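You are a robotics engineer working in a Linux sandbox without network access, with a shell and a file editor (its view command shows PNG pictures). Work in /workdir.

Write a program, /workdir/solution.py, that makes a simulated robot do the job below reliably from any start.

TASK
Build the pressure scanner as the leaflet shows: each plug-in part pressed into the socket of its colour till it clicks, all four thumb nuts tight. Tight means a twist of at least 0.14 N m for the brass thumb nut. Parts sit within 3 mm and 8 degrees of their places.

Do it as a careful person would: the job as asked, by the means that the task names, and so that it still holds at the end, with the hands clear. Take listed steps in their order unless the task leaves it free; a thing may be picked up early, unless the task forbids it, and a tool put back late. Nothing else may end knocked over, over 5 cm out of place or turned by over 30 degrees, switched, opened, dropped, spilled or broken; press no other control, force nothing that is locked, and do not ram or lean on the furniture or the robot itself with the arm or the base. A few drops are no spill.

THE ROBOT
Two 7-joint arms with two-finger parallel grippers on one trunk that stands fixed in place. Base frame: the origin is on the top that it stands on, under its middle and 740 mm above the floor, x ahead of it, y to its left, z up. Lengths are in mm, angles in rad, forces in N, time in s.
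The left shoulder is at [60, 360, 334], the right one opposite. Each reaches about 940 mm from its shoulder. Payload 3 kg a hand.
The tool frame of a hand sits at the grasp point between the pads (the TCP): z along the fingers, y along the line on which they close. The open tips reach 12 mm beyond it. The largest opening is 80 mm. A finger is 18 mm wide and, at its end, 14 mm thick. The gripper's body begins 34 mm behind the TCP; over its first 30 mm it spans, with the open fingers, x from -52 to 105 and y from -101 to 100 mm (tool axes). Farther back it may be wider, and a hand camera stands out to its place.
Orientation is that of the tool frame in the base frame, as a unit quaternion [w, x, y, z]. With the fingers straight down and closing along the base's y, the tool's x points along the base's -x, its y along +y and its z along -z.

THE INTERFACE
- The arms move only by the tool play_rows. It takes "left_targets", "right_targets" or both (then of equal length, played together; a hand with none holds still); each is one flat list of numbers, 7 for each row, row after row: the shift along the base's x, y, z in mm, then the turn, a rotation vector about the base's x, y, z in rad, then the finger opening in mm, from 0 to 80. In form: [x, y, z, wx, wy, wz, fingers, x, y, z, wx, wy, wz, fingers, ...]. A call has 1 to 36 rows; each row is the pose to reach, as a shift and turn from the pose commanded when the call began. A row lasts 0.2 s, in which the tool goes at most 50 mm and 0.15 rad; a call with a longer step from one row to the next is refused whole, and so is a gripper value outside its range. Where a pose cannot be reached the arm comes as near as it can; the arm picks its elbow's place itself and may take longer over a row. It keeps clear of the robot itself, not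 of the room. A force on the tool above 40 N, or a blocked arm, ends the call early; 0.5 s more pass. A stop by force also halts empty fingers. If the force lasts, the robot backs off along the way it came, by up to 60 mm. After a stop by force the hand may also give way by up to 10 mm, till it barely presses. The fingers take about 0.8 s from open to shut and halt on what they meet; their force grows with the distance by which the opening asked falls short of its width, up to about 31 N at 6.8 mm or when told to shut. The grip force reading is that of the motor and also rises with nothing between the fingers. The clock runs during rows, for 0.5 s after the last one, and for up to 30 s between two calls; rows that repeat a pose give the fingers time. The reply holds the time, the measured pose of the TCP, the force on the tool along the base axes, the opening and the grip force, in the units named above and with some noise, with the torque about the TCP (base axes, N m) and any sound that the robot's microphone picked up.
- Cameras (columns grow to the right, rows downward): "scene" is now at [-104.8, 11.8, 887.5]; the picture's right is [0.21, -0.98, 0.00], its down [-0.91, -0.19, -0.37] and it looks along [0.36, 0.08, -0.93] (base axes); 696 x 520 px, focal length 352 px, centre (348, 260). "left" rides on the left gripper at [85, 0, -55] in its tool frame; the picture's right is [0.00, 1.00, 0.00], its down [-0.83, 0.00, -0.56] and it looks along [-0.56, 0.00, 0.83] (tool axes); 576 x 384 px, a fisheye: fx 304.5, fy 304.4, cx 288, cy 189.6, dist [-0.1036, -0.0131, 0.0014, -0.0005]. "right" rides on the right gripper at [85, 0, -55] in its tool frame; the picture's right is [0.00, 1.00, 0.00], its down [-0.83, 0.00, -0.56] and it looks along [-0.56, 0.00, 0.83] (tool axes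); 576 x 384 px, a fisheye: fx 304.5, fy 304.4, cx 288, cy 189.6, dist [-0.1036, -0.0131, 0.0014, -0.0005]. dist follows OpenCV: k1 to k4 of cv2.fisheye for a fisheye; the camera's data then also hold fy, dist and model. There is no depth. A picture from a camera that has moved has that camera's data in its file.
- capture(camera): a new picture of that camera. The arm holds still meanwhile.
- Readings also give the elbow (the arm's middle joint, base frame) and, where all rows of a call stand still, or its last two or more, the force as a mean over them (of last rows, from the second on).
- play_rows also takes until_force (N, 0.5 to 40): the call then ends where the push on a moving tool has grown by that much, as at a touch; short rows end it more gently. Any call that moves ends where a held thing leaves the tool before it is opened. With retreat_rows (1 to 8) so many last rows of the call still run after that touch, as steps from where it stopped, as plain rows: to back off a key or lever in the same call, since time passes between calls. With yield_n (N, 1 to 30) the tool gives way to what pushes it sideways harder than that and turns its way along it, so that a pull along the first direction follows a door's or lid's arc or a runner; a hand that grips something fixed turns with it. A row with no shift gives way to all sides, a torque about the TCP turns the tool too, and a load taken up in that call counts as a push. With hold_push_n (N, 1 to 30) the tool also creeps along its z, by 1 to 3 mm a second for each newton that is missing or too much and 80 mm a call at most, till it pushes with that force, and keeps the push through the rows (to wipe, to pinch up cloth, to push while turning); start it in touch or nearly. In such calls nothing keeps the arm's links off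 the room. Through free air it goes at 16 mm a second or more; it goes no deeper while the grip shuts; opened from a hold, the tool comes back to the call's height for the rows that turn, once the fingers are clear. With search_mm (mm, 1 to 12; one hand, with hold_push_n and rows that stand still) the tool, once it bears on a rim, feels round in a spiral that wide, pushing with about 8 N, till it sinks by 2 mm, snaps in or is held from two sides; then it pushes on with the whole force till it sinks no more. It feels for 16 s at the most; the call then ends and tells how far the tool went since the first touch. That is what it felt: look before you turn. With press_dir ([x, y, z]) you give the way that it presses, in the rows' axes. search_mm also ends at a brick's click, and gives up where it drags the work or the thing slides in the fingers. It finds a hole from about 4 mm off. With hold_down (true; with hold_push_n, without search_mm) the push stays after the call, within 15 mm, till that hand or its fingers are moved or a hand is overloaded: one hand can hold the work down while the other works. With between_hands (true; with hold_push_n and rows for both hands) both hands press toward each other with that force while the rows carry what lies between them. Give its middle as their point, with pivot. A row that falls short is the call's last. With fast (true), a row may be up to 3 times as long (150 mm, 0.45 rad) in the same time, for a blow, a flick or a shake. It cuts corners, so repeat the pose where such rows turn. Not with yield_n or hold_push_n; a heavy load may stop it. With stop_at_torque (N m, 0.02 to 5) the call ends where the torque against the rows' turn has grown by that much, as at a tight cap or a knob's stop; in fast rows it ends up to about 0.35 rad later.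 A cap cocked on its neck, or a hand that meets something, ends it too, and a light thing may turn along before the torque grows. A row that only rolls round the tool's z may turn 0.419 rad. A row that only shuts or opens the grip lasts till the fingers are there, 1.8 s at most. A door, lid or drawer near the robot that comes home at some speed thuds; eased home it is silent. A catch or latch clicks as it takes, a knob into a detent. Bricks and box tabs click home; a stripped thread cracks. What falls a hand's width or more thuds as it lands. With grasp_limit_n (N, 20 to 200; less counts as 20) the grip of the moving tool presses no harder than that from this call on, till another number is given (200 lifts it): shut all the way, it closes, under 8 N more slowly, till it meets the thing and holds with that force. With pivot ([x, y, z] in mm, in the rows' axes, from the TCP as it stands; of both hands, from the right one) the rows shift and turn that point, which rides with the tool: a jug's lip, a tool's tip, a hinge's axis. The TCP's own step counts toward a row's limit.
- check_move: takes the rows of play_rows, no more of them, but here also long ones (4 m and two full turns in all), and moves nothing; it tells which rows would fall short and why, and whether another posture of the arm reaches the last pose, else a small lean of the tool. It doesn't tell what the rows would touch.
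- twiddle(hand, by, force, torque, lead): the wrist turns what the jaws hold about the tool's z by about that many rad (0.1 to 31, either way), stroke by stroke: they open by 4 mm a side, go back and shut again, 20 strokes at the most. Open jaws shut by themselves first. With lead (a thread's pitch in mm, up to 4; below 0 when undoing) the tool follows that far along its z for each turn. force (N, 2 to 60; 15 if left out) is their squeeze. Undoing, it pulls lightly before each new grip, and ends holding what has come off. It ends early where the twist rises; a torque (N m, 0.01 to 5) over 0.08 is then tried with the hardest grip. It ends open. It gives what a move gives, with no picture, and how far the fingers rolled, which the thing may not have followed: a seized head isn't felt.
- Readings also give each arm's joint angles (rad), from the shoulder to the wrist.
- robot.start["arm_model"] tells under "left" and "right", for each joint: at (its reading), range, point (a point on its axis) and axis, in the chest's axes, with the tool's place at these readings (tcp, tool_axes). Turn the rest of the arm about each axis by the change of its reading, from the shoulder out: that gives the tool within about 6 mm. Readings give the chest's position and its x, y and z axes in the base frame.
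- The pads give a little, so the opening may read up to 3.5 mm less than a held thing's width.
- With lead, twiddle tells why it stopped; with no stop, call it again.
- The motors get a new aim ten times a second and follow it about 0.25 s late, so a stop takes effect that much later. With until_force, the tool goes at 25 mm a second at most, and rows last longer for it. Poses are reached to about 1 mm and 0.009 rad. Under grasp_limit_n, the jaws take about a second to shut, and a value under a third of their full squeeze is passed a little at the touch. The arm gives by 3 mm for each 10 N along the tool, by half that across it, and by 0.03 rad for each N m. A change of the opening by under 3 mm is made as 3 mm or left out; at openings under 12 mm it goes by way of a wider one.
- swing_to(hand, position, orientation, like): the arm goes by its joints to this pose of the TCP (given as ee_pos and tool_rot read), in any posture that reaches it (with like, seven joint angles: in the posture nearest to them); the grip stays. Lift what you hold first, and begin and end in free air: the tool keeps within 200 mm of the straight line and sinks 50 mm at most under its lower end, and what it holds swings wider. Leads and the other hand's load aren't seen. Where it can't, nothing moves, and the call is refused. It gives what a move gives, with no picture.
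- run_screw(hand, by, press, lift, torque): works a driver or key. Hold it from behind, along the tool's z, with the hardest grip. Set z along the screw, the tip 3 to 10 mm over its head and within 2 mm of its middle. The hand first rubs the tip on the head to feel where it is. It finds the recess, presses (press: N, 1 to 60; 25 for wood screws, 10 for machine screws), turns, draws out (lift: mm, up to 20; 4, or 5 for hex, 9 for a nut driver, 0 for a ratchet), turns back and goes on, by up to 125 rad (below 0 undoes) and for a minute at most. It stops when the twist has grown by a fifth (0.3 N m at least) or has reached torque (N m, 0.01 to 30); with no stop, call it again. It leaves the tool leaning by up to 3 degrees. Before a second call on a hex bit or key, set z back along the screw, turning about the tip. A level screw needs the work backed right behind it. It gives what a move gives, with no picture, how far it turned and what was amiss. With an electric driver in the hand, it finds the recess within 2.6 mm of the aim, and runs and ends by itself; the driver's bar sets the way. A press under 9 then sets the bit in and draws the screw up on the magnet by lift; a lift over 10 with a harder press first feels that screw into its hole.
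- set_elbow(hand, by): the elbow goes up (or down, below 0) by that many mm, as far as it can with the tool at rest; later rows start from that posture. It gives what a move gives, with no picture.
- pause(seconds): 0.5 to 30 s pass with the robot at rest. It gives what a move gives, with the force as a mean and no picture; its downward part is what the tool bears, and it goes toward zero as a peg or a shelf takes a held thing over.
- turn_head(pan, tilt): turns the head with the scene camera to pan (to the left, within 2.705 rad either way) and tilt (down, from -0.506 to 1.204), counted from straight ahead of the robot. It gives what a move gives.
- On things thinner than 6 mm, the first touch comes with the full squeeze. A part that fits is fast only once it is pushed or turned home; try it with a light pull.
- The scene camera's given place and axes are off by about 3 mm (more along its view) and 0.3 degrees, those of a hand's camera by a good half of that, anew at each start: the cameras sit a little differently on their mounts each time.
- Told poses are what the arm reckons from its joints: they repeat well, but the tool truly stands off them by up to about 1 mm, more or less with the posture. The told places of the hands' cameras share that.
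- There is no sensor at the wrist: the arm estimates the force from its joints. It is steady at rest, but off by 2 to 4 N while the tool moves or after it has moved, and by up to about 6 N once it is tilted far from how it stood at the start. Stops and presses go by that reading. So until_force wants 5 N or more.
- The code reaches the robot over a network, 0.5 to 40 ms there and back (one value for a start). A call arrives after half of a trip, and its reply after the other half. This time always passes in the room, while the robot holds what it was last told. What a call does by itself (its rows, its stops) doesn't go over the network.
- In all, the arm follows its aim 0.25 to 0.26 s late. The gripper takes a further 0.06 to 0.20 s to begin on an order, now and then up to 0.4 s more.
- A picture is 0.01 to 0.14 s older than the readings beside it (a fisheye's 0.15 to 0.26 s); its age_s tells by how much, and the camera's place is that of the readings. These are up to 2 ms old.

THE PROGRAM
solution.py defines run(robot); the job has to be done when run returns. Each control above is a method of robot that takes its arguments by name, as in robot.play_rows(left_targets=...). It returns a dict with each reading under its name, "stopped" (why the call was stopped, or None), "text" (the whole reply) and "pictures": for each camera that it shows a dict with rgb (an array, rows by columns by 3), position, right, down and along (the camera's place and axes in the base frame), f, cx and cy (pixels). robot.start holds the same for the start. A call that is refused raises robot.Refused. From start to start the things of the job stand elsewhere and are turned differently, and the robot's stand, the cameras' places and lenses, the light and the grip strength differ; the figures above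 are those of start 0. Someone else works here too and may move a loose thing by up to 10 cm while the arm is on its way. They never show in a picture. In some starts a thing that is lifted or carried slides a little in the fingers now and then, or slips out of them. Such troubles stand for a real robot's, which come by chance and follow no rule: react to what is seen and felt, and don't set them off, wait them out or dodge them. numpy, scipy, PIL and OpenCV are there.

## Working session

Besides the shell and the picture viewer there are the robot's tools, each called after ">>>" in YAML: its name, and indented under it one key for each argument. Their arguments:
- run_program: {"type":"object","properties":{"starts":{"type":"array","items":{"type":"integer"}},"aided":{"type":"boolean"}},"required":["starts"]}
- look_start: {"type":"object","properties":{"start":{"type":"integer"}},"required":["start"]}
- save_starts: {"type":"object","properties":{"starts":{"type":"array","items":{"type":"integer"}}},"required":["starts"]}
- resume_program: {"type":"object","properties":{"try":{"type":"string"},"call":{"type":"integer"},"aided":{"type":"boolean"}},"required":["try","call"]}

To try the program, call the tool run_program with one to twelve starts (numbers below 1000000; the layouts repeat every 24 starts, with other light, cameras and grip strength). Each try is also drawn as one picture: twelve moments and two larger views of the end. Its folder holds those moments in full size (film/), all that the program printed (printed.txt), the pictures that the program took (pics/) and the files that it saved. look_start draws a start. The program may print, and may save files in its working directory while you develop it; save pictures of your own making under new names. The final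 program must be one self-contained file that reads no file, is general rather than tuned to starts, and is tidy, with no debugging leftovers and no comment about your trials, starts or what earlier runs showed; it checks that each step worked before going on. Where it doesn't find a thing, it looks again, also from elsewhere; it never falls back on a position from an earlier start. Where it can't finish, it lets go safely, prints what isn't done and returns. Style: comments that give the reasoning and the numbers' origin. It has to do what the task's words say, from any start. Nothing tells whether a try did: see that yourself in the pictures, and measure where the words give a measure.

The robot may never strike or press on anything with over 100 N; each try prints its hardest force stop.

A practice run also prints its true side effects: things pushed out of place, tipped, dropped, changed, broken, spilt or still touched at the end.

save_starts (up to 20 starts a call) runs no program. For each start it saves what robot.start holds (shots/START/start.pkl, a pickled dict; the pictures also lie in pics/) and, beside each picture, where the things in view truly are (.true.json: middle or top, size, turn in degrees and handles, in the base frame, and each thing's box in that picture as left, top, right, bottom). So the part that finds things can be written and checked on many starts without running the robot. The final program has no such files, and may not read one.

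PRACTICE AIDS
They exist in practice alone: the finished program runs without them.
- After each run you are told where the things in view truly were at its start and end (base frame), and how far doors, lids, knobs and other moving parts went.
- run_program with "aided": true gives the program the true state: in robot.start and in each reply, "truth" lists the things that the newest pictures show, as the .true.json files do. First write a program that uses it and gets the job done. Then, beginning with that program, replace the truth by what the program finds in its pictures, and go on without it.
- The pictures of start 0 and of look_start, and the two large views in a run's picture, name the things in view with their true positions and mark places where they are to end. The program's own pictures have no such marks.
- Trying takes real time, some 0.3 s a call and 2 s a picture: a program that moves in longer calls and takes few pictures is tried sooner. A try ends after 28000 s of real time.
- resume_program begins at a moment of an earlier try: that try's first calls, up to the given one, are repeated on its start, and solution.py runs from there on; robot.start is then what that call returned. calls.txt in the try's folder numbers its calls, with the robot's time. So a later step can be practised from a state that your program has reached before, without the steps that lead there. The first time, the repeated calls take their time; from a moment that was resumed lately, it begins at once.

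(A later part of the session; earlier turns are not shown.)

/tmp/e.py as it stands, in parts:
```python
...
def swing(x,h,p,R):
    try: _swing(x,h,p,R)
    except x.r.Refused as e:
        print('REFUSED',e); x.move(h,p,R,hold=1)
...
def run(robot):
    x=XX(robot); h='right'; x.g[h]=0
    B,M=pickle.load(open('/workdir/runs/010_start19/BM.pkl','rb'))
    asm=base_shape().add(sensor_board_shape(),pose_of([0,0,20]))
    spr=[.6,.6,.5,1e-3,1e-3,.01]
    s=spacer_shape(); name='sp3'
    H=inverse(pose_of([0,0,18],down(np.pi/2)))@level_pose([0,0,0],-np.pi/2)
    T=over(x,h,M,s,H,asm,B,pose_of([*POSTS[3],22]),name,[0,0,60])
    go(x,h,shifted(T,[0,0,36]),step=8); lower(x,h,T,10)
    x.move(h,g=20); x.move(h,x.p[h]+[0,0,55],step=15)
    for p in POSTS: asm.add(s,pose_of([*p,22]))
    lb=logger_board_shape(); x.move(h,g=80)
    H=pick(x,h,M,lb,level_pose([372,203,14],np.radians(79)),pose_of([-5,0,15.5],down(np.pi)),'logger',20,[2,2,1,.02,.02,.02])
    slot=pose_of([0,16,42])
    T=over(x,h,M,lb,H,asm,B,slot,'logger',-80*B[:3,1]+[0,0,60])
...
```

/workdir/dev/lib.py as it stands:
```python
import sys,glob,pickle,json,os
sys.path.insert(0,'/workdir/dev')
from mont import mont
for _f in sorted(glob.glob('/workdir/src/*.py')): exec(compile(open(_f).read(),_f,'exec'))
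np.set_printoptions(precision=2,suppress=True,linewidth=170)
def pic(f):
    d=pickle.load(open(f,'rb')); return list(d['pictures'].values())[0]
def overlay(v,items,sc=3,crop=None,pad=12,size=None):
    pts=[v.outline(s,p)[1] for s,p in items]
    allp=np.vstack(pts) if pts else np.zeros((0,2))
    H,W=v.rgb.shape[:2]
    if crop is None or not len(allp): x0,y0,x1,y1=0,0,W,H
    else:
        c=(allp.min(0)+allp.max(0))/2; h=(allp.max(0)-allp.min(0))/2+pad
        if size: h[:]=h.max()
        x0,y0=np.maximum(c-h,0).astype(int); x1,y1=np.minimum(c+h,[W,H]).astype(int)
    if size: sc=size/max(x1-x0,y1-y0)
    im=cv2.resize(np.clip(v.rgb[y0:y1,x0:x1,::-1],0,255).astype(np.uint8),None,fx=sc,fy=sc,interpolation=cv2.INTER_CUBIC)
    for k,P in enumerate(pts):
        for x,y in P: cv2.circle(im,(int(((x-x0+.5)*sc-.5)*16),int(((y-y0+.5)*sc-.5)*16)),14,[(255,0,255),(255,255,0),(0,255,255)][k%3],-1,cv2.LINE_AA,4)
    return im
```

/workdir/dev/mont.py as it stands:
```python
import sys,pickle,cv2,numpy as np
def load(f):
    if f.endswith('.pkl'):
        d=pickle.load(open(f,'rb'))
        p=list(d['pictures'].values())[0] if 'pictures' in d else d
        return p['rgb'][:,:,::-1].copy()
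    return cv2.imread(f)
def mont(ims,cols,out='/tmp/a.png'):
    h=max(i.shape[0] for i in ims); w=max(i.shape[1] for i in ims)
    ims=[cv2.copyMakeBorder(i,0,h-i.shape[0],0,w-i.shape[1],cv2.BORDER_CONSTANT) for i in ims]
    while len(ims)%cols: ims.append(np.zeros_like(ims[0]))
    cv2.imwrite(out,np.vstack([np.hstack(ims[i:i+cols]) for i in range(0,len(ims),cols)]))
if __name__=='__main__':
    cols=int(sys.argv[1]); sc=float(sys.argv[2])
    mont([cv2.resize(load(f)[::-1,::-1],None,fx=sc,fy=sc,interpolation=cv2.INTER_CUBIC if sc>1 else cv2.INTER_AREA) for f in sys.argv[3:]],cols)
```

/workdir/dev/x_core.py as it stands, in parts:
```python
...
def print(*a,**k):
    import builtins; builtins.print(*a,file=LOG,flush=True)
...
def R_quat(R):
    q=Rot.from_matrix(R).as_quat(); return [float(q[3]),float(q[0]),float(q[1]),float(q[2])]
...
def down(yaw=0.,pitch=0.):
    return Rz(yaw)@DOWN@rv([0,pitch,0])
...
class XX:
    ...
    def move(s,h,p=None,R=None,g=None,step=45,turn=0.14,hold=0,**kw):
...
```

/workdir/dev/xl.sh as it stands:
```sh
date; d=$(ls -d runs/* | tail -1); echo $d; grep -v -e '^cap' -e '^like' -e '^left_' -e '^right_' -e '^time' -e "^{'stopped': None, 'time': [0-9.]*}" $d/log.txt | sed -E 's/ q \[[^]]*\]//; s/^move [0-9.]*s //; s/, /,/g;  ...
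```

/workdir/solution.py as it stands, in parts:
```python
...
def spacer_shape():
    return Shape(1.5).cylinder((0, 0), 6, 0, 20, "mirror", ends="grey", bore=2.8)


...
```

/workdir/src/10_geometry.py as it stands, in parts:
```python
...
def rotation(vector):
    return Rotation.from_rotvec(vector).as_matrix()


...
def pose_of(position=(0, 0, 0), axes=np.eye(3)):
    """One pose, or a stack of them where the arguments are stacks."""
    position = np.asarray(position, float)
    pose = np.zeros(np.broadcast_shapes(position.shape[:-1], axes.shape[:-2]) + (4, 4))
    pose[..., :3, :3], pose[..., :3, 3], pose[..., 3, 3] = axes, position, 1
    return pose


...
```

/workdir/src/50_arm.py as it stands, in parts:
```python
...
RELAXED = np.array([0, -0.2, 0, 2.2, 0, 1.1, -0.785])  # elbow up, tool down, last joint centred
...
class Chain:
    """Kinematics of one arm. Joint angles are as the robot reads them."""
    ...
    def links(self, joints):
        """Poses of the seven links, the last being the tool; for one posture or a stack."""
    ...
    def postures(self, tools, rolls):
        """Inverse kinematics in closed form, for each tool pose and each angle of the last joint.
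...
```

```bash
cd /workdir && cat runs/013_start19/log.txt | cut -c1-420; tail -8 runs/011_start19/log.txt | cut -c1-300; python3 -c "
import pickle;d=pickle.load(open('/workdir/shots/19/start.pkl','rb'));print(d['arm_model']['right']['range'],d['arm_model']['left']['range']);print(d.keys())"
```

```text
REFUSED it found no way there; nothing moved
move 2.7s t 185.5 right [239.3, -8.5, 101.3] cmd [280.8  96.5 100.9] F [0.5, -1.1, -1.5] T [0.18, -0.05, -0.11] gap 11.1 36.3 q [0.815, 0.442, 0.36, 2.162, 2.859, -0.571, -3.318] None
time: 185.5
left_ee_pos: [299.9, 600.1, 399.5]
left_tool_rot: [0.0, -0.001, 1.0, 0.0]
left_force: [-0.8, 0.0, 1.2]
left_wrist_torque: [0.13, 0.12, -0.01]
left_finger_gap: 80.0
left_finger_force: 0.1
left_joint angles: [-0.623, -0.707, -0.131, 2.539, -0.089, 1.307, -0.698]
left_elbow: [-63.1, 285.2, 627.0]
right_ee_pos: [239.3, -8.5, 101.3]
right_tool_rot: [0.004, -0.702, 0.712, 0.002]
right_force:
cap sp3_over 1.7s
inhand [ 0.  0. 18.] [ 1.787  0.044 18.221] [ 0.    -0.004 -0.   ] 0.6831324920815836
base [286.996  35.018   0.472] -91.16181724120538 0.429929444822881
move 1.7s t 187.3 right [244.2, 4.2, 95.4] cmd [280.3  99.   76.7] F [-1.1, -1.0, -0.5] T [0.09, -0.16, -0.09] gap 11.1 36.9 q [0.831, 0.476, 0.354, 2.121, 2.833, -0.571, -3.292] None
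time: 187.3
left_ee_pos: [299.9, 600.0, 399.6]
left_tool_rot: [0.0, -0.001, 1.0, 0.0]
left_force: [-0.8, -0.1, 1.3]
left_wrist_torque: [0.14, 0.12, -0.02]
left_finger_gap: 80.0
left_finger_force: 0.0
left_joint angles: [-0.623, -0.707, -0.131, 2.539, -0.089, 1.307, -0.698]
left_elbow: [-63.1, 285.2, 627.0]
right_ee_pos: [244.2, 4.2, 95.4]
right_tool_rot: [0.01, -0.702, 0.712, 0.001]
right_force: [
swing 2.8s t 175.6 right [171.4, -180.3, 82.7] cmd [ 172. -180.   83.] F [-0.8, -0.2, -1.2] T [0.03, -0.13, -0.09] gap 79.6 0.1 q [-0.178, 0.337, 1.485, 2.913, 2.084, -0.387, -2.382] None
cap sp3_hover 2.9s
sp3 [ 171.878 -180.232   -0.07 ] 0.0024047640359006178 0.6526571405240265
move 1.0s t 177.9 right [172.3, -180.1, 42.6] cmd [ 171.9 -180.2   42.9] F [-1.9, -1.2, -1.8] T [0.18, -0.2, -0.23] gap 19.6 0.2 q [0.045, 0.511, 1.218, 3.032, 1.414, -0.482, -1.751] None
move 1.8s t 179.6 right [172.4, -179.2, 18.1] cmd [ 171.9 -180.2   17.9] F [-1.1, 0.2, 0.0] T [-0.05, -0.16, -0.09] gap 19.6 0.1 q [0.164, 0.621, 1.021, 3.037, 1.159, -0.571, -1.573] None
move 1.8s t 181.3 right [172.4, -179.3, 18.1] cmd [ 171.9 -180.2   17.9] F [-1.0, 0.1, 0.1] T [-0.05, -0.15, -0.09] gap 11.1 36.9 q [0.162, 0.621, 1.021, 3.037, 1.157, -0.572, -1.573] None
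{'stopped': None, 'time': 181.3}
move 3.1s t 183.6 right [171.8, -180.2, 103.1] cmd [ 171.9 -180.2  102.9] F [-0.8, 1.3, -1.1] T [-0.2, -0.12, -0.17] gap 11.1 37.0 q [-0.377, 0.456, 1.676, 2.915, 2.087, -0.525, -2.412] None
[[-2.86234, 2.86234], [-1.72788, 1.72788], [-2.86234, 2.86234], [0.10472, 3.03687], [-2.86234, 2.86234], [-0.57596, 3.12414], [-3.64774, 2.07694]] [[-2.86234, 2.86234], [-1.72788, 1.72788], [-2.86234, 2.86234], [0.10472, 3.03687], [-2.86234, 2.86234], [-0.57596, 3.12414], [-3.64774, 2.07694]]
dict_keys(['stopped', 'text', 'time', 'left_ee_pos', 'left_tool_rot', 'left_force', 'left_wrist_torque', 'left_finger_gap', 'left_finger_force', 'left_joint angles', 'left_elbow', 'right_ee_pos', 'right_tool_rot', 'right_force', 'right_wrist_torque', 'right_finger_gap', 'right_finger_force', 'right_joint angles', 'right_elbow', 'chest position', 'chest axes', 'pictures', 'arm_model'])
```

```bash
cd /workdir && python3 - <<'E'
s=open('/tmp/e.py').read()
s=s.replace("    s=spacer_shape(); name='sp3'\n","    x.move(h,[230,-150,260],hold=1); swing(x,h,[400,-150,350],down(0))\n    s=spacer_shape(); name='sp3'\n")
open('/tmp/e.py','w').write(s)
E
cat src/*.py dev/x_core.py dev/x_more.py /tmp/e.py > solution.py
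```

```text
(no output)
```

>>> resume_program:
  try: "011_start19"
  call: 134
  aided: true

```text
start 19: the program crashed; ended at 190 s after 8 calls; force stops 0; side effects: sc spacer3 is still touched; picture: runs/014_start19/film.png
truly, at the start (base frame, mm): scanner base middle [288.0, 34.0, 28.0], turned -91.0 degrees; sensor board middle [255.0, 213.0, 22.0], turned 96.0 degrees; logger board middle [372.0, 203.0, 20.0], turned 79.0 degrees; steel spacer middle [414.0, -57.0, 10.0], turned -115.0 degrees; steel spacer middle [190.0, 36.0, 10.0], turned -154.0 degrees; steel spacer middle [436.0, -115.0, 10.0], turned -54.0 degrees; steel spacer middle [172.0, -180.0, 10.0], turned 8.0 degrees; red pressure sensor middle [354.0, -295.0, 12.0], turned -139.0 degrees; yellow pressure sensor middle [447.0, 1.0, 12.0], turned 107.0 degrees; blue pressure sensor middle [164.0, 93.0, 12.0], turned 136.0 degrees; white pressure sensor middle [66.0, -97.0, 12.0], turned 133.0 degrees; controller module middle [378.0, -387.0, 8.0], turned 78.0 degrees; terminal block middle [421.0, -340.0, 10.0], turned -177.0 degrees; brass thumb nut middle [100.0, 150.0, 6.0], turned 92.0 degrees; brass thumb nut middle [349.0, 315.0, 6.0], turned 72.0 degrees; brass thumb nut middle [477.0, -275.0, 6.0], turned 87.0 degrees
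truly, at the end (base frame, mm): scanner base middle [288.0, 34.0, 28.0], turned -91.0 degrees; sensor board middle [287.0, 35.0, 29.0], turned -91.0 degrees; logger board middle [372.0, 203.0, 20.0], turned 79.0 degrees; steel spacer middle [327.0, -28.0, 33.0], turned -115.0 degrees; steel spacer middle [329.0, 96.0, 33.0], turned -156.0 degrees; steel spacer middle [279.0, -28.0, 33.0], turned -59.0 degrees; steel spacer middle [238.0, -38.0, 122.0], turned 8.0 degrees; red pressure sensor middle [354.0, -295.0, 12.0], turned -139.0 degrees; yellow pressure sensor middle [255.0, 52.0, 37.0], turned 88.0 degrees; blue pressure sensor middle [255.0, 20.0, 37.0], turned 89.0 degrees; white pressure sensor middle [66.0, -97.0, 12.0], turned 133.0 degrees; controller module middle [378.0, -387.0, 8.0], turned 78.0 degrees; terminal block middle [421.0, -340.0, 10.0], turned -177.0 degrees; brass thumb nut middle [100.0, 150.0, 6.0], turned 92.0 degrees; brass thumb nut middle [349.0, 315.0, 6.0], turned 72.0 degrees; brass thumb nut middle [477.0, -275.0, 6.0], turned 87.0 degrees
Traceback (most recent call last):
  File "solution.py", line 688, in run
    go(x,h,shifted(T,[0,0,36]),step=8); lower(x,h,T,10)
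                                        ~~~~~^^^^^^^^^^
  File "solution.py", line 670, in lower
    go(x,h,shifted(T,[0,0,-3]),step=3,until_force=6); print('seat',T[:3,3])
    ~~^^^^^^^^^^^^^^^^^^^^^^^^^^^^^^^^^^^^^^^^^^^^^^
  File "solution.py", line 644, in go
    def go(x,h,T,**k): return x.move(h,T[:3,3],T[:3,:3],**k)
                              ~~~~~~^^^^^^^^^^^^^^^^^^^^^^^^
  File "solution.py", line 607, in move
    s.last=s.r.play_rows(**{h+'_targets':[float(x) for x in rows]},**kw)
           ~~~~~~~~~~~~~^^^^^^^^^^^^^^^^^^^^^^^^^^^^^^^^^^^^^^^^^^^^^^^^
Refused: targets must be a list of 7 to 252 entries
```

```bash
cd /workdir && sh dev/xl.sh | sed -E 's/ cmd \[[^]]*\]//'
```

```text
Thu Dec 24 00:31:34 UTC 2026
runs/014_start19
t 184.8 [195.9,-167.7,166.9] F [-0.3,-1.1,-1.6] T [0.09,-0.08,-0.1] gap 11.1 37.0
REFUSED it found no way there; nothing moved
t 185.6 [196.9,-167.5,167.5] F [0.1,-0.9,-2.0] T [0.1,-0.02,-0.1] gap 11.1 37.3
REFUSED it found no way there; nothing moved
t 187.4 [230.5,-63.9,142.8] F [-1.3,0.6,-1.0] T [-0.12,-0.08,-0.11] gap 11.1 37.2
inhand [ 0.  0. 18.] [ 1.745  0.031 18.122] [-0.    -0.002 -0.   ] 0.7199025786290022
base [286.993  34.825   1.017] -91.20715224861377 0.41403156952522224
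t 189.6 [238.4,-37.0,129.6] F [0.5,-1.1,-1.4] T [0.05,-0.1,-0.08] gap 11.1 36.4
```

```bash
cd /workdir && grep -o 'q \[.*\]' runs/014_start19/log.txt; cat > /tmp/t.py <<'E'
exec(open('/workdir/dev/lib.py').read())
d=pickle.load(open('/workdir/shots/19/start.pkl','rb'))
c=Chain(d['arm_model']['right'],[0,0,334])
def down(yaw=0.,pitch=0.): return rotation(Z*yaw)@np.diag([-1.,1,-1])@rotation(Y*pitch)
def best_q(c,T,near=None):
    Q=c.postures(T[None],np.linspace(c.low[6],c.high[6],120))[0]
    m=np.minimum(Q-c.low,c.high-Q); cost=((Q-RELAXED)**2*[.3,.2,1,0,1,.2,.02]).sum(1)+np.where(m.min(1)>.03,0,1e3)
    return Q[np.nanargmin(cost)]
import re
qs=[np.array(eval(m)) for m in re.findall(r'q (\[.*?\])',open('/workdir/runs/014_start19/log.txt').read())]
for q0,T in ((np.array([-0.377, 0.456, 1.676, 2.915, 2.087, -0.525, -2.412]),pose_of([280.8,96.5,100.9],down(np.pi/2))),(qs[0],pose_of([400,-150,350],down(0))),(qs[1],pose_of([280.8,96.5,100.9],down(np.pi/2)))):
    q1=best_q(c,T); print(q1)
    L=c.links(np.linspace(q0,q1,9))[:,-1]
    print(np.c_[L[:,:3,3],np.degrees(np.arccos(-L[:,2,2]))].round(0))
E
python3 /tmp/t.py
```

```text
q [-1.133, 0.188, 2.192, 2.697, 2.861, -0.572, -3.407]
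q [-1.136, 0.19, 2.192, 2.695, 2.859, -0.576, -3.398]
q [0.483, 0.241, 0.653, 2.37, 2.854, -0.571, -3.337]
q [0.661, 0.318, 0.487, 2.278, 2.859, -0.569, -3.337]
[ 0.95  0.3   0.16  2.37 -0.1   0.47 -0.38]
[[ 171. -180.  103.    0.]
 [ 198. -117.   87.    9.]
 [ 216.  -56.   78.   15.]
 [ 227.   -3.   75.   20.]
 [ 233.   40.   76.   22.]
 [ 236.   70.   78.   21.]
 [ 242.   89.   82.   17.]
 [ 256.   97.   89.   10.]
 [ 281.   97.  101.    0.]]
[ 0.39 -0.47  0.15  2.5   0.08  1.11  0.49]
[[ 196. -167.  167.    0.]
 [ 284. -150.  146.   14.]
 [ 357. -119.  150.   24.]
 [ 406.  -83.  173.   31.]
 [ 428.  -51.  206.   33.]
 [ 428.  -36.  244.   30.]
 [ 417.  -47.  280.   23.]
 [ 405.  -85.  316.   12.]
 [ 400. -150.  350.   nan]]
[ 0.95  0.3   0.16  2.37 -0.1   0.47 -0.38]
[[ 197. -168.  168.    0.]
 [ 266. -132.  160.   12.]
 [ 317.  -79.  160.   22.]
 [ 344.  -18.  162.   28.]
 [ 346.   40.  162.   31.]
 [ 329.   84.  154.   30.]
 [ 303.  108.  138.   24.]
 [ 283.  110.  118.   14.]
 [ 281.   97.  101.    0.]]/tmp/t.py:14: RuntimeWarning: invalid value encountered in arccos
  print(np.c_[L[:,:3,3],np.degrees(np.arccos(-L[:,2,2]))].round(0))
```

```bash
cd /workdir && for d in 008_start19 009_start19; do echo == $d; head -c 600 runs/$d/printed.txt | tail -c 300; grep -v '^cap' runs/$d/log.txt | sed -E 's/ F \[[^]]*\] T \[[^]]*\]//; s/ cmd \[[^]]*\]//' | cut -c1-230 | tail -42; done; sed -n '/^def run/,$p' runs/009_start19/solution.py
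```

```text
== 008_start19
r(x,h,M,sb,H,asm,B,slot,'board',-110*B[:3,1]+[0,0,85])
  File "solution.py", line 653, in over
    T=shifted(B@slot@inverse(H),off); swing(x,h,T[:3,3],T[:3,:3]); v=V(x,h,name+'_over',M)
                                      ~~~~~^^^^^^^^^^^^^^^^^^^^^^
  File "solution.py", line 628, in swing
    x.lswing 1.5s t 6.9 left [269.2, 34.2, 122.8] gap 80.0 0.2 q [0.492, -0.028, 0.515, 2.768, 0.03, 0.401, 0.979] None
like [0.46 0.23 0.3  2.38 0.37 0.98 0.49] dq 0.58 sim 2.1
swing 0.8s t 9.0 left [322.5, 34.1, 118.6] gap 80.0 0.0 q [0.452, 0.236, 0.305, 2.381, 0.365, 0.984, 0.487] None
like [ 0.88 -0.04  0.06  2.79  0.01  0.39 -0.57] dq 1.06 sim 2.8
swing 1.3s t 11.8 left [286.8, 52.6, 123.4] gap 80.0 0.0 q [0.71, -0.038, 0.23, 2.782, 0.024, 0.401, -0.586] None
like [ 0.31  0.02  0.61  2.71 -0.03  0.41 -1.96] dq 1.38 sim 3.2
swing 1.3s t 15.0 left [306.3, 38.6, 123.5] gap 80.0 0.0 q [0.698, 0.016, 0.218, 2.714, -0.01, 0.414, -1.972] None
calib left [-9.2050e-01 -5.0890e-01  4.8790e-01 -0.0000e+00 -0.0000e+00  7.0000e-04
  8.6140e-01  1.0588e+00 -1.1018e+00  1.1000e-03  2.2000e-03 -3.7000e-03] [4.540e-02 3.920e-02 1.643e-01 1.000e-04 1.000e-04 3.200e-03 3.532e-01
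 3.185e-01 1.700e-01 1.600e-03 1.800e-03 2.900e-03] 0.5871218751944506
like [-0.56  0.47  1.47  2.82  2.06 -0.54 -2.69] dq 2.07 sim 4.2
swing 2.3s t 19.2 left [250.7, 212.9, 94.2] gap 80.0 0.0 q [-0.576, 0.522, 1.491, 2.834, 1.998, -0.578, -2.634] None
board [254.0896291  212.59505598  13.71302821] 96.38001694809438 0.6148509675003176
move 1.0s t 21.2 left [249.9, 212.2, 54.0] gap 28.2 0.0 q [-0.206, 0.412, 1.136, 2.861, 1.827, -0.382, -2.412] None
move 1.3s t 22.8 left [250.3, 212.5, 34.8] gap 27.8 0.1 q [0.038, 0.358, 0.915, 2.96, 1.408, -0.298, -1.943] None
time: 22.8
left_ee_pos: [250.3, 212.5, 34.8]
left_tool_rot: [0.004, 0.667, 0.745, 0.006]
left_force: [-4.7, 0.1, 19.4]
left_wrist_torque: [0.25, -0.42, 0.26]
left_finger_gap: 27.8
left_finger_force: 0.1
left_joint angles: [0.038, 0.358, 0.915, 2.96, 1.408, -0.298, -1.943]
left_elbow: [215.0, 288.9, 612.0]
right_ee_pos: [299.8, -599.6, 399.5]
right_tool_rot: [0.001, 0.0, 1.0, 0.0]
right_force: [0.7
move 1.0s t 23.7 left [250.7, 212.1, 34.7] gap 13.0 37.2 q [0.042, 0.356, 0.911, 2.958, 1.414, -0.295, -1.95] None
{'stopped': None, 'time': 23.7}
move 1.5s t 25.1 left [249.6, 212.1, 108.5] gap 13.0 37.3 q [-0.623, 0.394, 1.508, 2.77, 2.288, -0.511, -2.93] None
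time: 25.1
left_ee_pos: [249.6, 212.1, 108.5]
left_tool_rot: [-0.005, 0.665, 0.747, -0.007]
left_force: [0.6, -0.2, -2.2]
left_wrist_torque: [0.28, 0.19, -0.13]
left_finger_gap: 13.0
left_finger_force: 37.3
left_joint angles: [-0.623, 0.394, 1.508, 2.77, 2.288, -0.511, -2.93]
left_elbow: [211.0, 366.9, 624.0]
right_ee_pos: [300.0, -599.4, 399.5]
right_tool_rot: [0.0, 0.0, 1.0, 0.001]
right_force: 
== 009_start19
True
ok [260, 212, 109] [-0.62  0.43  1.49  2.75  2.25 -0.54 -2.93] [-0.637, 0.457, 1.504, 2.759, 2.21, -0.562, -2.883] 25.9
ok [260, 212, 109] [-0.62  0.41  1.5   2.76  2.23 -0.53 -1.43] [-0.632, 0.435, 1.511, 2.766, 2.204, -0.55, -1.408] 28.7
ok [260, 212, 109] [-0.62  0.41  1.49  2.76  2.24 -0.53  0.1 ] [-0.634, 0.412, 1.506, 2.765, 2.234, -0.527, 0.106] 31.4
refused [178, 36, 125] [ 1.08 -0.14  0.15  2.9   0.06  0.38 -3.55] it found no way there; nothing moved 0.9524247646331787
refused [200, 36, 125] [ 1.04 -0.12  0.13  2.88  0.04  0.38 -3.6 ] it found no way there; nothing moved 0.4356245994567871
refused [230, 36, 125] [ 1.36 -0.09 -0.29  2.84 -0.07  0.39 -3.6 ] it found no way there; nothing moved 0.49374914169311523
refused [288, 36, 125] [-0.69  0.19  1.56  2.72 -0.45  0.46 -3.46] it found no way there; nothing moved 0.36840343475341797
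refused [288, 36, 95] [ 0.2   0.12  0.7   2.73 -0.25  0.33 -3.6 ] it found no way there; nothing moved 0.34680676460266113
ok [260, 212, 109] [-0.62  0.43  1.49  2.75  2.25 -0.54 -2.93] [-0.644, 0.476, 1.52, 2.768, 2.173, -0.576, -2.838] 36.3
refused [288, 36, 125] [-0.69  0.19  1.56  2.72 -0.45  0.46 -3.46] it found no way there; nothing moved 0.3568556308746338
refused [178, 36, 200] [ 1.05 -0.4   0.2   2.87  0.12  0.67 -3.6 ] it found no way there; nothing moved 0.44841909408569336
def run(robot):
    x=XX(robot); h='left'; x.g[h]=0
    R0=x.R[h].copy()
    def tr(p,R):
        c=Chain(pickle.load(open('/workdir/shots/19/start.pkl','rb'))['arm_model'][h],[0,0,334]); q=best_q(c,pose_of(p,R)); t=time.time()
        try: x.last=robot.swing_to(hand=h,position=p,orientation=R_quat(R),like=q.tolist()); print('ok',p,q.round(2),x.last[h+'_joint angles'],x.last['time'])
        except robot.Refused as e: print('refused',p,q.round(2),e,time.time()-t)
    print('arm_model' in robot.start)
    tr([260,212,109],R0)
    tr([260,212,109],down(0))
    tr([260,212,109],down(1.55))
    tr([178,36,125],down(1.55))
    tr([200,36,125],down(1.55))
    tr([230,36,125],down(1.55))
    tr([288,36,125],down(1.55))
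    tr([288,36,95],down(1.55))
    tr([260,212,109],R0)
    tr([288,36,125],down(1.55))
    tr([178,36,200],down(1.55))
```

```bash
cd /workdir && python3 - <<'E'
s=open('/tmp/e.py').read()
s=s.replace("    x.move(h,[230,-150,260],hold=1); swing(x,h,[400,-150,350],down(0))\n","""    c=Chain(robot.start['arm_model'][h],[0,0,334])
    def sq(q):
        T=c.links(q)[-1]; q0=np.array(x.last[h+'_joint angles']); L=c.links(np.linspace(q0,q,9))[:,-1]; t0=x.last['time']
        info=(T[:3,3].round(0),'tilts',np.degrees(np.arccos(np.clip(-L[:,2,2],-1,1))).round(0),'dq %.2f'%np.abs(q-q0).max())
        try:
            x.last=robot.swing_to(hand=h,position=T[:3,3].tolist(),orientation=R_quat(T[:3,:3]),like=q.tolist()); print('ok',*info,(np.array(x.last[h+'_joint angles'])-q).round(2),'%.1fs'%(x.last['time']-t0))
        except robot.Refused as e: print('refused',*info,e)
    q0=np.array(x.last[h+'_joint angles']); q1=best_q(c,pose_of([400,-150,350],down(0)))
    sq(q1)
    for q in np.linspace(q0,q1,4)[1:]: sq(q)
    for p,R in (([400,-150,150],down(0,.5)),([400,-150,150],down(0,-.5)),([400,-150,150],down(0,.95)),([400,-150,150],down(3,.6)),([300,100,150],down(0,0)),([100,-700,150],down(-1.5,.5)),([400,-150,150],down(0,0))):
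        sq(best_q(c,pose_of(p,R)))
""")
open('/tmp/e.py','w').write(s)
E
cat src/*.py dev/x_core.py dev/x_more.py /tmp/e.py > solution.py
```

```text
(no output)
```

>>> resume_program:
  try: "011_start19"
  call: 134
  aided: true

```text
start 19: the program crashed; ended at 188 s after 16 calls; force stops 0; side effects: sc spacer3 is still touched; picture: runs/015_start19/film.png
truly, at the start (base frame, mm): scanner base middle [288.0, 34.0, 28.0], turned -91.0 degrees; sensor board middle [255.0, 213.0, 22.0], turned 96.0 degrees; logger board middle [372.0, 203.0, 20.0], turned 79.0 degrees; steel spacer middle [414.0, -57.0, 10.0], turned -115.0 degrees; steel spacer middle [190.0, 36.0, 10.0], turned -154.0 degrees; steel spacer middle [436.0, -115.0, 10.0], turned -54.0 degrees; steel spacer middle [172.0, -180.0, 10.0], turned 8.0 degrees; red pressure sensor middle [354.0, -295.0, 12.0], turned -139.0 degrees; yellow pressure sensor middle [447.0, 1.0, 12.0], turned 107.0 degrees; blue pressure sensor middle [164.0, 93.0, 12.0], turned 136.0 degrees; white pressure sensor middle [66.0, -97.0, 12.0], turned 133.0 degrees; controller module middle [378.0, -387.0, 8.0], turned 78.0 degrees; terminal block middle [421.0, -340.0, 10.0], turned -177.0 degrees; brass thumb nut middle [100.0, 150.0, 6.0], turned 92.0 degrees; brass thumb nut middle [349.0, 315.0, 6.0], turned 72.0 degrees; brass thumb nut middle [477.0, -275.0, 6.0], turned 87.0 degrees
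truly, at the end (base frame, mm): scanner base middle [288.0, 34.0, 28.0], turned -91.0 degrees; sensor board middle [287.0, 35.0, 29.0], turned -91.0 degrees; logger board middle [372.0, 203.0, 20.0], turned 79.0 degrees; steel spacer middle [327.0, -28.0, 33.0], turned -115.0 degrees; steel spacer middle [329.0, 96.0, 33.0], turned -156.0 degrees; steel spacer middle [279.0, -28.0, 33.0], turned -59.0 degrees; steel spacer middle [244.0, 3.0, 87.0], turned 8.0 degrees; red pressure sensor middle [354.0, -295.0, 12.0], turned -139.0 degrees; yellow pressure sensor middle [255.0, 52.0, 37.0], turned 88.0 degrees; blue pressure sensor middle [255.0, 20.0, 37.0], turned 89.0 degrees; white pressure sensor middle [66.0, -97.0, 12.0], turned 133.0 degrees; controller module middle [378.0, -387.0, 8.0], turned 78.0 degrees; terminal block middle [421.0, -340.0, 10.0], turned -177.0 degrees; brass thumb nut middle [100.0, 150.0, 6.0], turned 92.0 degrees; brass thumb nut middle [349.0, 315.0, 6.0], turned 72.0 degrees; brass thumb nut middle [477.0, -275.0, 6.0], turned 87.0 degrees
Traceback (most recent call last):
  File "solution.py", line 699, in run
    go(x,h,shifted(T,[0,0,36]),step=8); lower(x,h,T,10)
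                                        ~~~~~^^^^^^^^^^
  File "solution.py", line 670, in lower
    go(x,h,shifted(T,[0,0,-3]),step=3,until_force=6); print('seat',T[:3,3])
    ~~^^^^^^^^^^^^^^^^^^^^^^^^^^^^^^^^^^^^^^^^^^^^^^
  File "solution.py", line 644, in go
    def go(x,h,T,**k): return x.move(h,T[:3,3],T[:3,:3],**k)
                              ~~~~~~^^^^^^^^^^^^^^^^^^^^^^^^
  File "solution.py", line 607, in move
    s.last=s.r.play_rows(**{h+'_targets':[float(x) for x in rows]},**kw)
           ~~~~~~~~~~~~~^^^^^^^^^^^^^^^^^^^^^^^^^^^^^^^^^^^^^^^^^^^^^^^^
Refused: targets must be a list of 7 to 252 entries
```

```bash
cd /workdir && sh dev/xl.sh | sed -E 's/ cmd \[[^]]*\]//'
```

```text
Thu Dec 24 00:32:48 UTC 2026
runs/015_start19
refused [ 400. -150.  350.] tilts [ 0.  9. 16. 21. 22. 20. 16.  8.  0.] dq 2.90 it found no way there; nothing moved
refused [292. -66. 100.] tilts [ 0.  3.  6.  9. 12. 14. 16. 18. 20.] dq 0.97 it found no way there; nothing moved
refused [366. -37. 201.] tilts [ 0.  6. 12. 16. 20. 22. 22. 21. 19.] dq 1.93 it found no way there; nothing moved
refused [ 400. -150.  350.] tilts [ 0.  9. 16. 21. 22. 20. 16.  8.  0.] dq 2.90 it found no way there; nothing moved
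refused [ 400. -150.  150.] tilts [ 0. 10. 18. 25. 29. 30. 30. 29. 29.] dq 2.71 it found no way there; nothing moved
refused [ 400. -150.  150.] tilts [ 0.  9. 17. 23. 26. 28. 28. 28. 29.] dq 3.38 it found no way there; nothing moved
refused [ 400. -150.  150.] tilts [ 0. 16. 30. 40. 47. 51. 52. 52. 54.] dq 2.71 it found no way there; nothing moved
refused [ 400. -150.  150.] tilts [ 0. 11. 19. 25. 29. 31. 32. 32. 34.] dq 2.39 it found no way there; nothing moved
refused [300. 100. 150.] tilts [ 0. 10. 17. 22. 25. 24. 19. 11.  0.] dq 3.57 it found no way there; nothing moved
refused [ 100. -700.  150.] tilts [ 0.  6. 11. 15. 17. 19. 20. 23. 29.] dq 2.90 it found no way there; nothing moved
refused [ 400. -150.  150.] tilts [ 0.  6. 10. 13. 14. 13. 11.  6.  0.] dq 2.95 it found no way there; nothing moved
REFUSED it found no way there; nothing moved
t 186.4 [239.1,-9.2,100.8] F [-0.2,-1.3,-0.4] T [0.21,0.03,-0.08] gap 11.1 36.3
inhand [ 0.  0. 18.] [ 1.89  -0.035 18.21 ] [ 0.    -0.002 -0.   ] 0.6509259517217157
base [286.979  35.109   0.516] -91.09135442650302 0.43746405261767696
t 188.2 [244.1,3.8,95.4] F [-1.4,-1.7,-1.0] T [0.27,-0.12,-0.07] gap 11.1 36.9
```

```bash
cd /workdir && cp /tmp/e.py /tmp/e_nut.py && cat > /tmp/e.py <<'E'
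def run(robot):
    x=XX(robot); h='right'; x.g[h]=0
    c=Chain(robot.start['arm_model'][h],[0,0,334])
    def sq(q,like=True):
        T=c.links(q)[-1]; q0=np.array(x.last[h+'_joint angles']); L=c.links(np.linspace(q0,q,9))[:,-1]; t0=x.last['time']
        info=(T[:3,3].round(0),'tilts',np.degrees(np.arccos(np.clip(-L[:,2,2],-1,1))).round(0),'dq %.2f'%np.abs(q-q0).max())
        try:
            x.last=robot.swing_to(hand=h,position=T[:3,3].tolist(),orientation=R_quat(T[:3,:3]),**(dict(like=q.tolist()) if like else {})); print('ok',*info,(np.array(x.last[h+'_joint angles'])-q).round(2),'%.1fs'%(x.last['time']-t0)); return True
        except robot.Refused as e: print('refused',*info,e)
    q0=np.array(x.last[h+'_joint angles']); print(q0)
    if q0[4]>1:
        q1=best_q(c,pose_of([400,-150,350],down(0)))
        for q in np.linspace(q0,q1,13)[1:4]: sq(q)
        sq(q1,False)
        x.move(h,g=40); sq(q1)
    else:
        for p,R in (([400,-150,150],down(0,.1)),([400,-150,150],down(0,.5)),([400,-150,150],down(0,-.5)),([400,-150,150],down(0,.95)),([400,-150,150],down(3,.6)),([300,100,150],down(0,0)),([100,-700,150],down(-1.5,.5)),([400,-150,150],down(0,0)),([172,-180,103],down(1.57)),([400,-150,150],down(0,0))):
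            sq(best_q(c,pose_of(p,R)))
E
cat src/*.py dev/x_core.py dev/x_more.py /tmp/e.py > solution.py
```

```text
(no output)
```

>>> resume_program:
  try: "011_start19"
  call: 134

```text
start 19: the program ran to its end; ended at 192 s after 6 calls; force stops 0; side effects: none; picture: runs/016_start19/film.png
truly, at the start (base frame, mm): scanner base middle [288.0, 34.0, 28.0], turned -91.0 degrees; sensor board middle [255.0, 213.0, 22.0], turned 96.0 degrees; logger board middle [372.0, 203.0, 20.0], turned 79.0 degrees; steel spacer middle [414.0, -57.0, 10.0], turned -115.0 degrees; steel spacer middle [190.0, 36.0, 10.0], turned -154.0 degrees; steel spacer middle [436.0, -115.0, 10.0], turned -54.0 degrees; steel spacer middle [172.0, -180.0, 10.0], turned 8.0 degrees; red pressure sensor middle [354.0, -295.0, 12.0], turned -139.0 degrees; yellow pressure sensor middle [447.0, 1.0, 12.0], turned 107.0 degrees; blue pressure sensor middle [164.0, 93.0, 12.0], turned 136.0 degrees; white pressure sensor middle [66.0, -97.0, 12.0], turned 133.0 degrees; controller module middle [378.0, -387.0, 8.0], turned 78.0 degrees; terminal block middle [421.0, -340.0, 10.0], turned -177.0 degrees; brass thumb nut middle [100.0, 150.0, 6.0], turned 92.0 degrees; brass thumb nut middle [349.0, 315.0, 6.0], turned 72.0 degrees; brass thumb nut middle [477.0, -275.0, 6.0], turned 87.0 degrees
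truly, at the end (base frame, mm): scanner base middle [288.0, 34.0, 28.0], turned -91.0 degrees; sensor board middle [287.0, 35.0, 29.0], turned -91.0 degrees; logger board middle [372.0, 203.0, 20.0], turned 79.0 degrees; steel spacer middle [327.0, -28.0, 33.0], turned -115.0 degrees; steel spacer middle [329.0, 96.0, 33.0], turned -156.0 degrees; steel spacer middle [279.0, -28.0, 33.0], turned -59.0 degrees; steel spacer middle [398.0, -149.0, 10.0], turned -81.0 degrees; red pressure sensor middle [354.0, -295.0, 12.0], turned -139.0 degrees; yellow pressure sensor middle [255.0, 52.0, 37.0], turned 88.0 degrees; blue pressure sensor middle [255.0, 20.0, 37.0], turned 89.0 degrees; white pressure sensor middle [66.0, -97.0, 12.0], turned 133.0 degrees; controller module middle [378.0, -387.0, 8.0], turned 78.0 degrees; terminal block middle [421.0, -340.0, 10.0], turned -177.0 degrees; brass thumb nut middle [100.0, 150.0, 6.0], turned 92.0 degrees; brass thumb nut middle [349.0, 315.0, 6.0], turned 72.0 degrees; brass thumb nut middle [477.0, -275.0, 6.0], turned 87.0 degrees
```

```bash
cd /workdir && sh dev/xl.sh | sed -E 's/ cmd \[[^]]*\]//'
```

```text
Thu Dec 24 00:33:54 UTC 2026
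runs/016_start19
[-0.377  0.456  1.676  2.915  2.087 -0.525 -2.412]
ok [ 203. -147.   90.] tilts [0. 1. 2. 2. 3. 4. 5. 5. 6.] dq 0.24 [-0.01  0.    0.01  0.01 -0.02 -0.    0.02] 1.0s
ok [ 234. -117.   85.] tilts [ 6.  7.  8.  8.  9. 10. 10. 11. 12.] dq 0.22 [ 0.03 -0.02 -0.03 -0.01  0.05  0.02 -0.05] 1.0s
ok [265. -89.  89.] tilts [12. 12. 13. 14. 14. 15. 15. 16. 16.] dq 0.29 [ 0.03 -0.02 -0.03 -0.    0.02  0.02 -0.01] 1.1s
ok [ 400. -150.  350.] tilts [16. 20. 22. 23. 21. 17. 13.  7.  0.] dq 2.18 [ 0.02  0.   -0.02  0.   -0.01 -0.    0.01] 4.1s
t 191.7 [399.6,-149.8,350.0] F [0.5,-0.5,-2.5] T [0.11,0.12,-0.27] gap 40.0 0.1
ok [ 400. -150.  350.] tilts [0. 0. 0. 0. 0. 0. 0. 0. 0.] dq 0.02 [-0.01 -0.    0.01 -0.   -0.    0.   -0.  ] 0.8s
```

>>> resume_program:
  try: "011_start19"
  call: 104

```text
start 19: the program ran to its end; ended at 155 s after 10 calls; force stops 0; side effects: sc spacer0 is still touched; picture: runs/017_start19/film.png
truly, at the start (base frame, mm): scanner base middle [288.0, 34.0, 28.0], turned -91.0 degrees; sensor board middle [255.0, 213.0, 22.0], turned 96.0 degrees; logger board middle [372.0, 203.0, 20.0], turned 79.0 degrees; steel spacer middle [414.0, -57.0, 10.0], turned -115.0 degrees; steel spacer middle [190.0, 36.0, 10.0], turned -154.0 degrees; steel spacer middle [436.0, -115.0, 10.0], turned -54.0 degrees; steel spacer middle [172.0, -180.0, 10.0], turned 8.0 degrees; red pressure sensor middle [354.0, -295.0, 12.0], turned -139.0 degrees; yellow pressure sensor middle [447.0, 1.0, 12.0], turned 107.0 degrees; blue pressure sensor middle [164.0, 93.0, 12.0], turned 136.0 degrees; white pressure sensor middle [66.0, -97.0, 12.0], turned 133.0 degrees; controller module middle [378.0, -387.0, 8.0], turned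 78.0 degrees; terminal block middle [421.0, -340.0, 10.0], turned -177.0 degrees; brass thumb nut middle [100.0, 150.0, 6.0], turned 92.0 degrees; brass thumb nut middle [349.0, 315.0, 6.0], turned 72.0 degrees; brass thumb nut middle [477.0, -275.0, 6.0], turned 87.0 degrees
truly, at the end (base frame, mm): scanner base middle [288.0, 34.0, 28.0], turned -91.0 degrees; sensor board middle [287.0, 35.0, 29.0], turned -91.0 degrees; logger board middle [372.0, 203.0, 20.0], turned 79.0 degrees; steel spacer middle [400.0, -150.0, 142.0], turned 156.0 degrees; steel spacer middle [329.0, 96.0, 33.0], turned -156.0 degrees; steel spacer middle [436.0, -115.0, 10.0], turned -54.0 degrees; steel spacer middle [172.0, -180.0, 10.0], turned 8.0 degrees; red pressure sensor middle [354.0, -295.0, 12.0], turned -139.0 degrees; yellow pressure sensor middle [255.0, 51.0, 37.0], turned 88.0 degrees; blue pressure sensor middle [254.0, 19.0, 37.0], turned 89.0 degrees; white pressure sensor middle [66.0, -97.0, 12.0], turned 133.0 degrees; controller module middle [378.0, -387.0, 8.0], turned 78.0 degrees; terminal block middle [421.0, -340.0, 10.0], turned -177.0 degrees; brass thumb nut middle [100.0, 150.0, 6.0], turned 92.0 degrees; brass thumb nut middle [349.0, 315.0, 6.0], turned 72.0 degrees; brass thumb nut middle [477.0, -275.0, 6.0], turned 87.0 degrees
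```

```bash
cd /workdir && sh dev/xl.sh | sed -E 's/ cmd \[[^]]*\]//'
```

```text
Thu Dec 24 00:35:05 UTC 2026
runs/017_start19
[ 0.735  0.202  0.141  2.635 -0.096  0.307 -0.583]
ok [ 400. -150.  150.] tilts [0. 1. 1. 2. 3. 3. 4. 5. 6.] dq 1.02 [ 0.19  0.   -0.2   0.   -0.03 -0.    0.02] 2.2s
ok [ 400. -150.  150.] tilts [ 6.  9. 11. 14. 17. 20. 23. 26. 29.] dq 0.47 [-0.01  0.    0.01  0.    0.    0.   -0.  ] 1.3s
ok [ 400. -150.  150.] tilts [29. 20. 11.  3.  6. 14. 21. 26. 29.] dq 1.39 [-0.    0.    0.01  0.    0.04 -0.01 -0.03] 3.0s
ok [ 400. -150.  150.] tilts [29. 23. 15.  5.  6. 18. 30. 42. 54.] dq 1.68 [-0.   -0.    0.    0.   -0.    0.    0.01] 3.0s
refused [ 400. -150.  150.] tilts [54. 41. 27. 14.  5. 13. 23. 30. 34.] dq 2.17 it found no way there; nothing moved
ok [300. 100. 150.] tilts [54. 47. 41. 34. 27. 20. 13.  7.  0.] dq 0.94 [-0.03  0.    0.03 -0.   -0.02  0.01  0.01] 2.5s
ok [ 100. -700.  150.] tilts [ 0.  5.  9. 12. 15. 18. 21. 25. 29.] dq 1.53 [-0.01 -0.01  0.01  0.   -0.01 -0.    0.01] 3.3s
ok [ 400. -150.  150.] tilts [29. 25. 22. 18. 15. 11.  7.  4.  0.] dq 1.33 [ 0.04  0.   -0.04 -0.   -0.01  0.    0.01] 3.0s
refused [ 172. -180.  103.] tilts [ 0. 11. 21. 28. 31. 30. 24. 14.  0.] dq 2.11 it found no way there; nothing moved
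ok [ 400. -150.  150.] tilts [0. 0. 0. 0. 0. 0. 0. 0. 0.] dq 0.04 [ 0.04 -0.   -0.04  0.   -0.   -0.    0.  ] 0.7s
```

```bash
cd /workdir && python3 - <<'E'
s=open('/tmp/e_nut.py').read()
a=s.index("    def sq(q):"); b=s.index("    s=spacer_shape(); name='sp3'")
s=s[:a]+"""    def sq(q,d=0):
        T=c.links(q)[-1]; q0=np.array(x.last[h+'_joint angles'])
        try: x.last=robot.swing_to(hand=h,position=T[:3,3].tolist(),orientation=R_quat(T[:3,:3]),like=q.tolist()); print('ok',d); x.p[h]=T[:3,3]; x.R[h]=T[:3,:3]
        except robot.Refused as e:
            if d>4: raise
            sq((q+q0)/2,d+1); sq(q,d+1)
    sq(best_q(c,pose_of([400,-150,350],down(0))))
"""+s[b:]
open('/tmp/e.py','w').write(s)
E
cat src/*.py dev/x_core.py dev/x_more.py /tmp/e.py > solution.py
```

```text
(no output)
```

>>> resume_program:
  try: "011_start19"
  call: 134
  aided: true

```text
start 19: the program ran to its end; ended at 305 s after 73 calls; force stops 0; side effects: sc upper is still touched; picture: runs/018_start19/film.png
truly, at the start (base frame, mm): scanner base middle [288.0, 34.0, 28.0], turned -91.0 degrees; sensor board middle [255.0, 213.0, 22.0], turned 96.0 degrees; logger board middle [372.0, 203.0, 20.0], turned 79.0 degrees; steel spacer middle [414.0, -57.0, 10.0], turned -115.0 degrees; steel spacer middle [190.0, 36.0, 10.0], turned -154.0 degrees; steel spacer middle [436.0, -115.0, 10.0], turned -54.0 degrees; steel spacer middle [172.0, -180.0, 10.0], turned 8.0 degrees; red pressure sensor middle [354.0, -295.0, 12.0], turned -139.0 degrees; yellow pressure sensor middle [447.0, 1.0, 12.0], turned 107.0 degrees; blue pressure sensor middle [164.0, 93.0, 12.0], turned 136.0 degrees; white pressure sensor middle [66.0, -97.0, 12.0], turned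 133.0 degrees; controller module middle [378.0, -387.0, 8.0], turned 78.0 degrees; terminal block middle [421.0, -340.0, 10.0], turned -177.0 degrees; brass thumb nut middle [100.0, 150.0, 6.0], turned 92.0 degrees; brass thumb nut middle [349.0, 315.0, 6.0], turned 72.0 degrees; brass thumb nut middle [477.0, -275.0, 6.0], turned 87.0 degrees
truly, at the end (base frame, mm): scanner base middle [288.0, 34.0, 28.0], turned -92.0 degrees; sensor board middle [288.0, 34.0, 29.0], turned -92.0 degrees; logger board middle [304.0, 33.0, 49.0], turned -92.0 degrees; steel spacer middle [327.0, -30.0, 33.0], turned -115.0 degrees; steel spacer middle [331.0, 94.0, 33.0], turned -157.0 degrees; steel spacer middle [279.0, -29.0, 33.0], turned -60.0 degrees; red pressure sensor middle [354.0, -295.0, 12.0], turned -139.0 degrees; yellow pressure sensor middle [256.0, 51.0, 37.0], turned 88.0 degrees; blue pressure sensor middle [255.0, 19.0, 37.0], turned 88.0 degrees; white pressure sensor middle [66.0, -97.0, 12.0], turned 133.0 degrees; controller module middle [378.0, -387.0, 8.0], turned 78.0 degrees; terminal block middle [421.0, -340.0, 10.0], turned -177.0 degrees; brass thumb nut middle [100.0, 150.0, 6.0], turned 92.0 degrees; brass thumb nut middle [349.0, 315.0, 6.0], turned 72.0 degrees; brass thumb nut middle [477.0, -275.0, 6.0], turned 87.0 degrees; brass thumb nut middle [330.0, 94.0, 53.0], turned -119.0 degrees
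```

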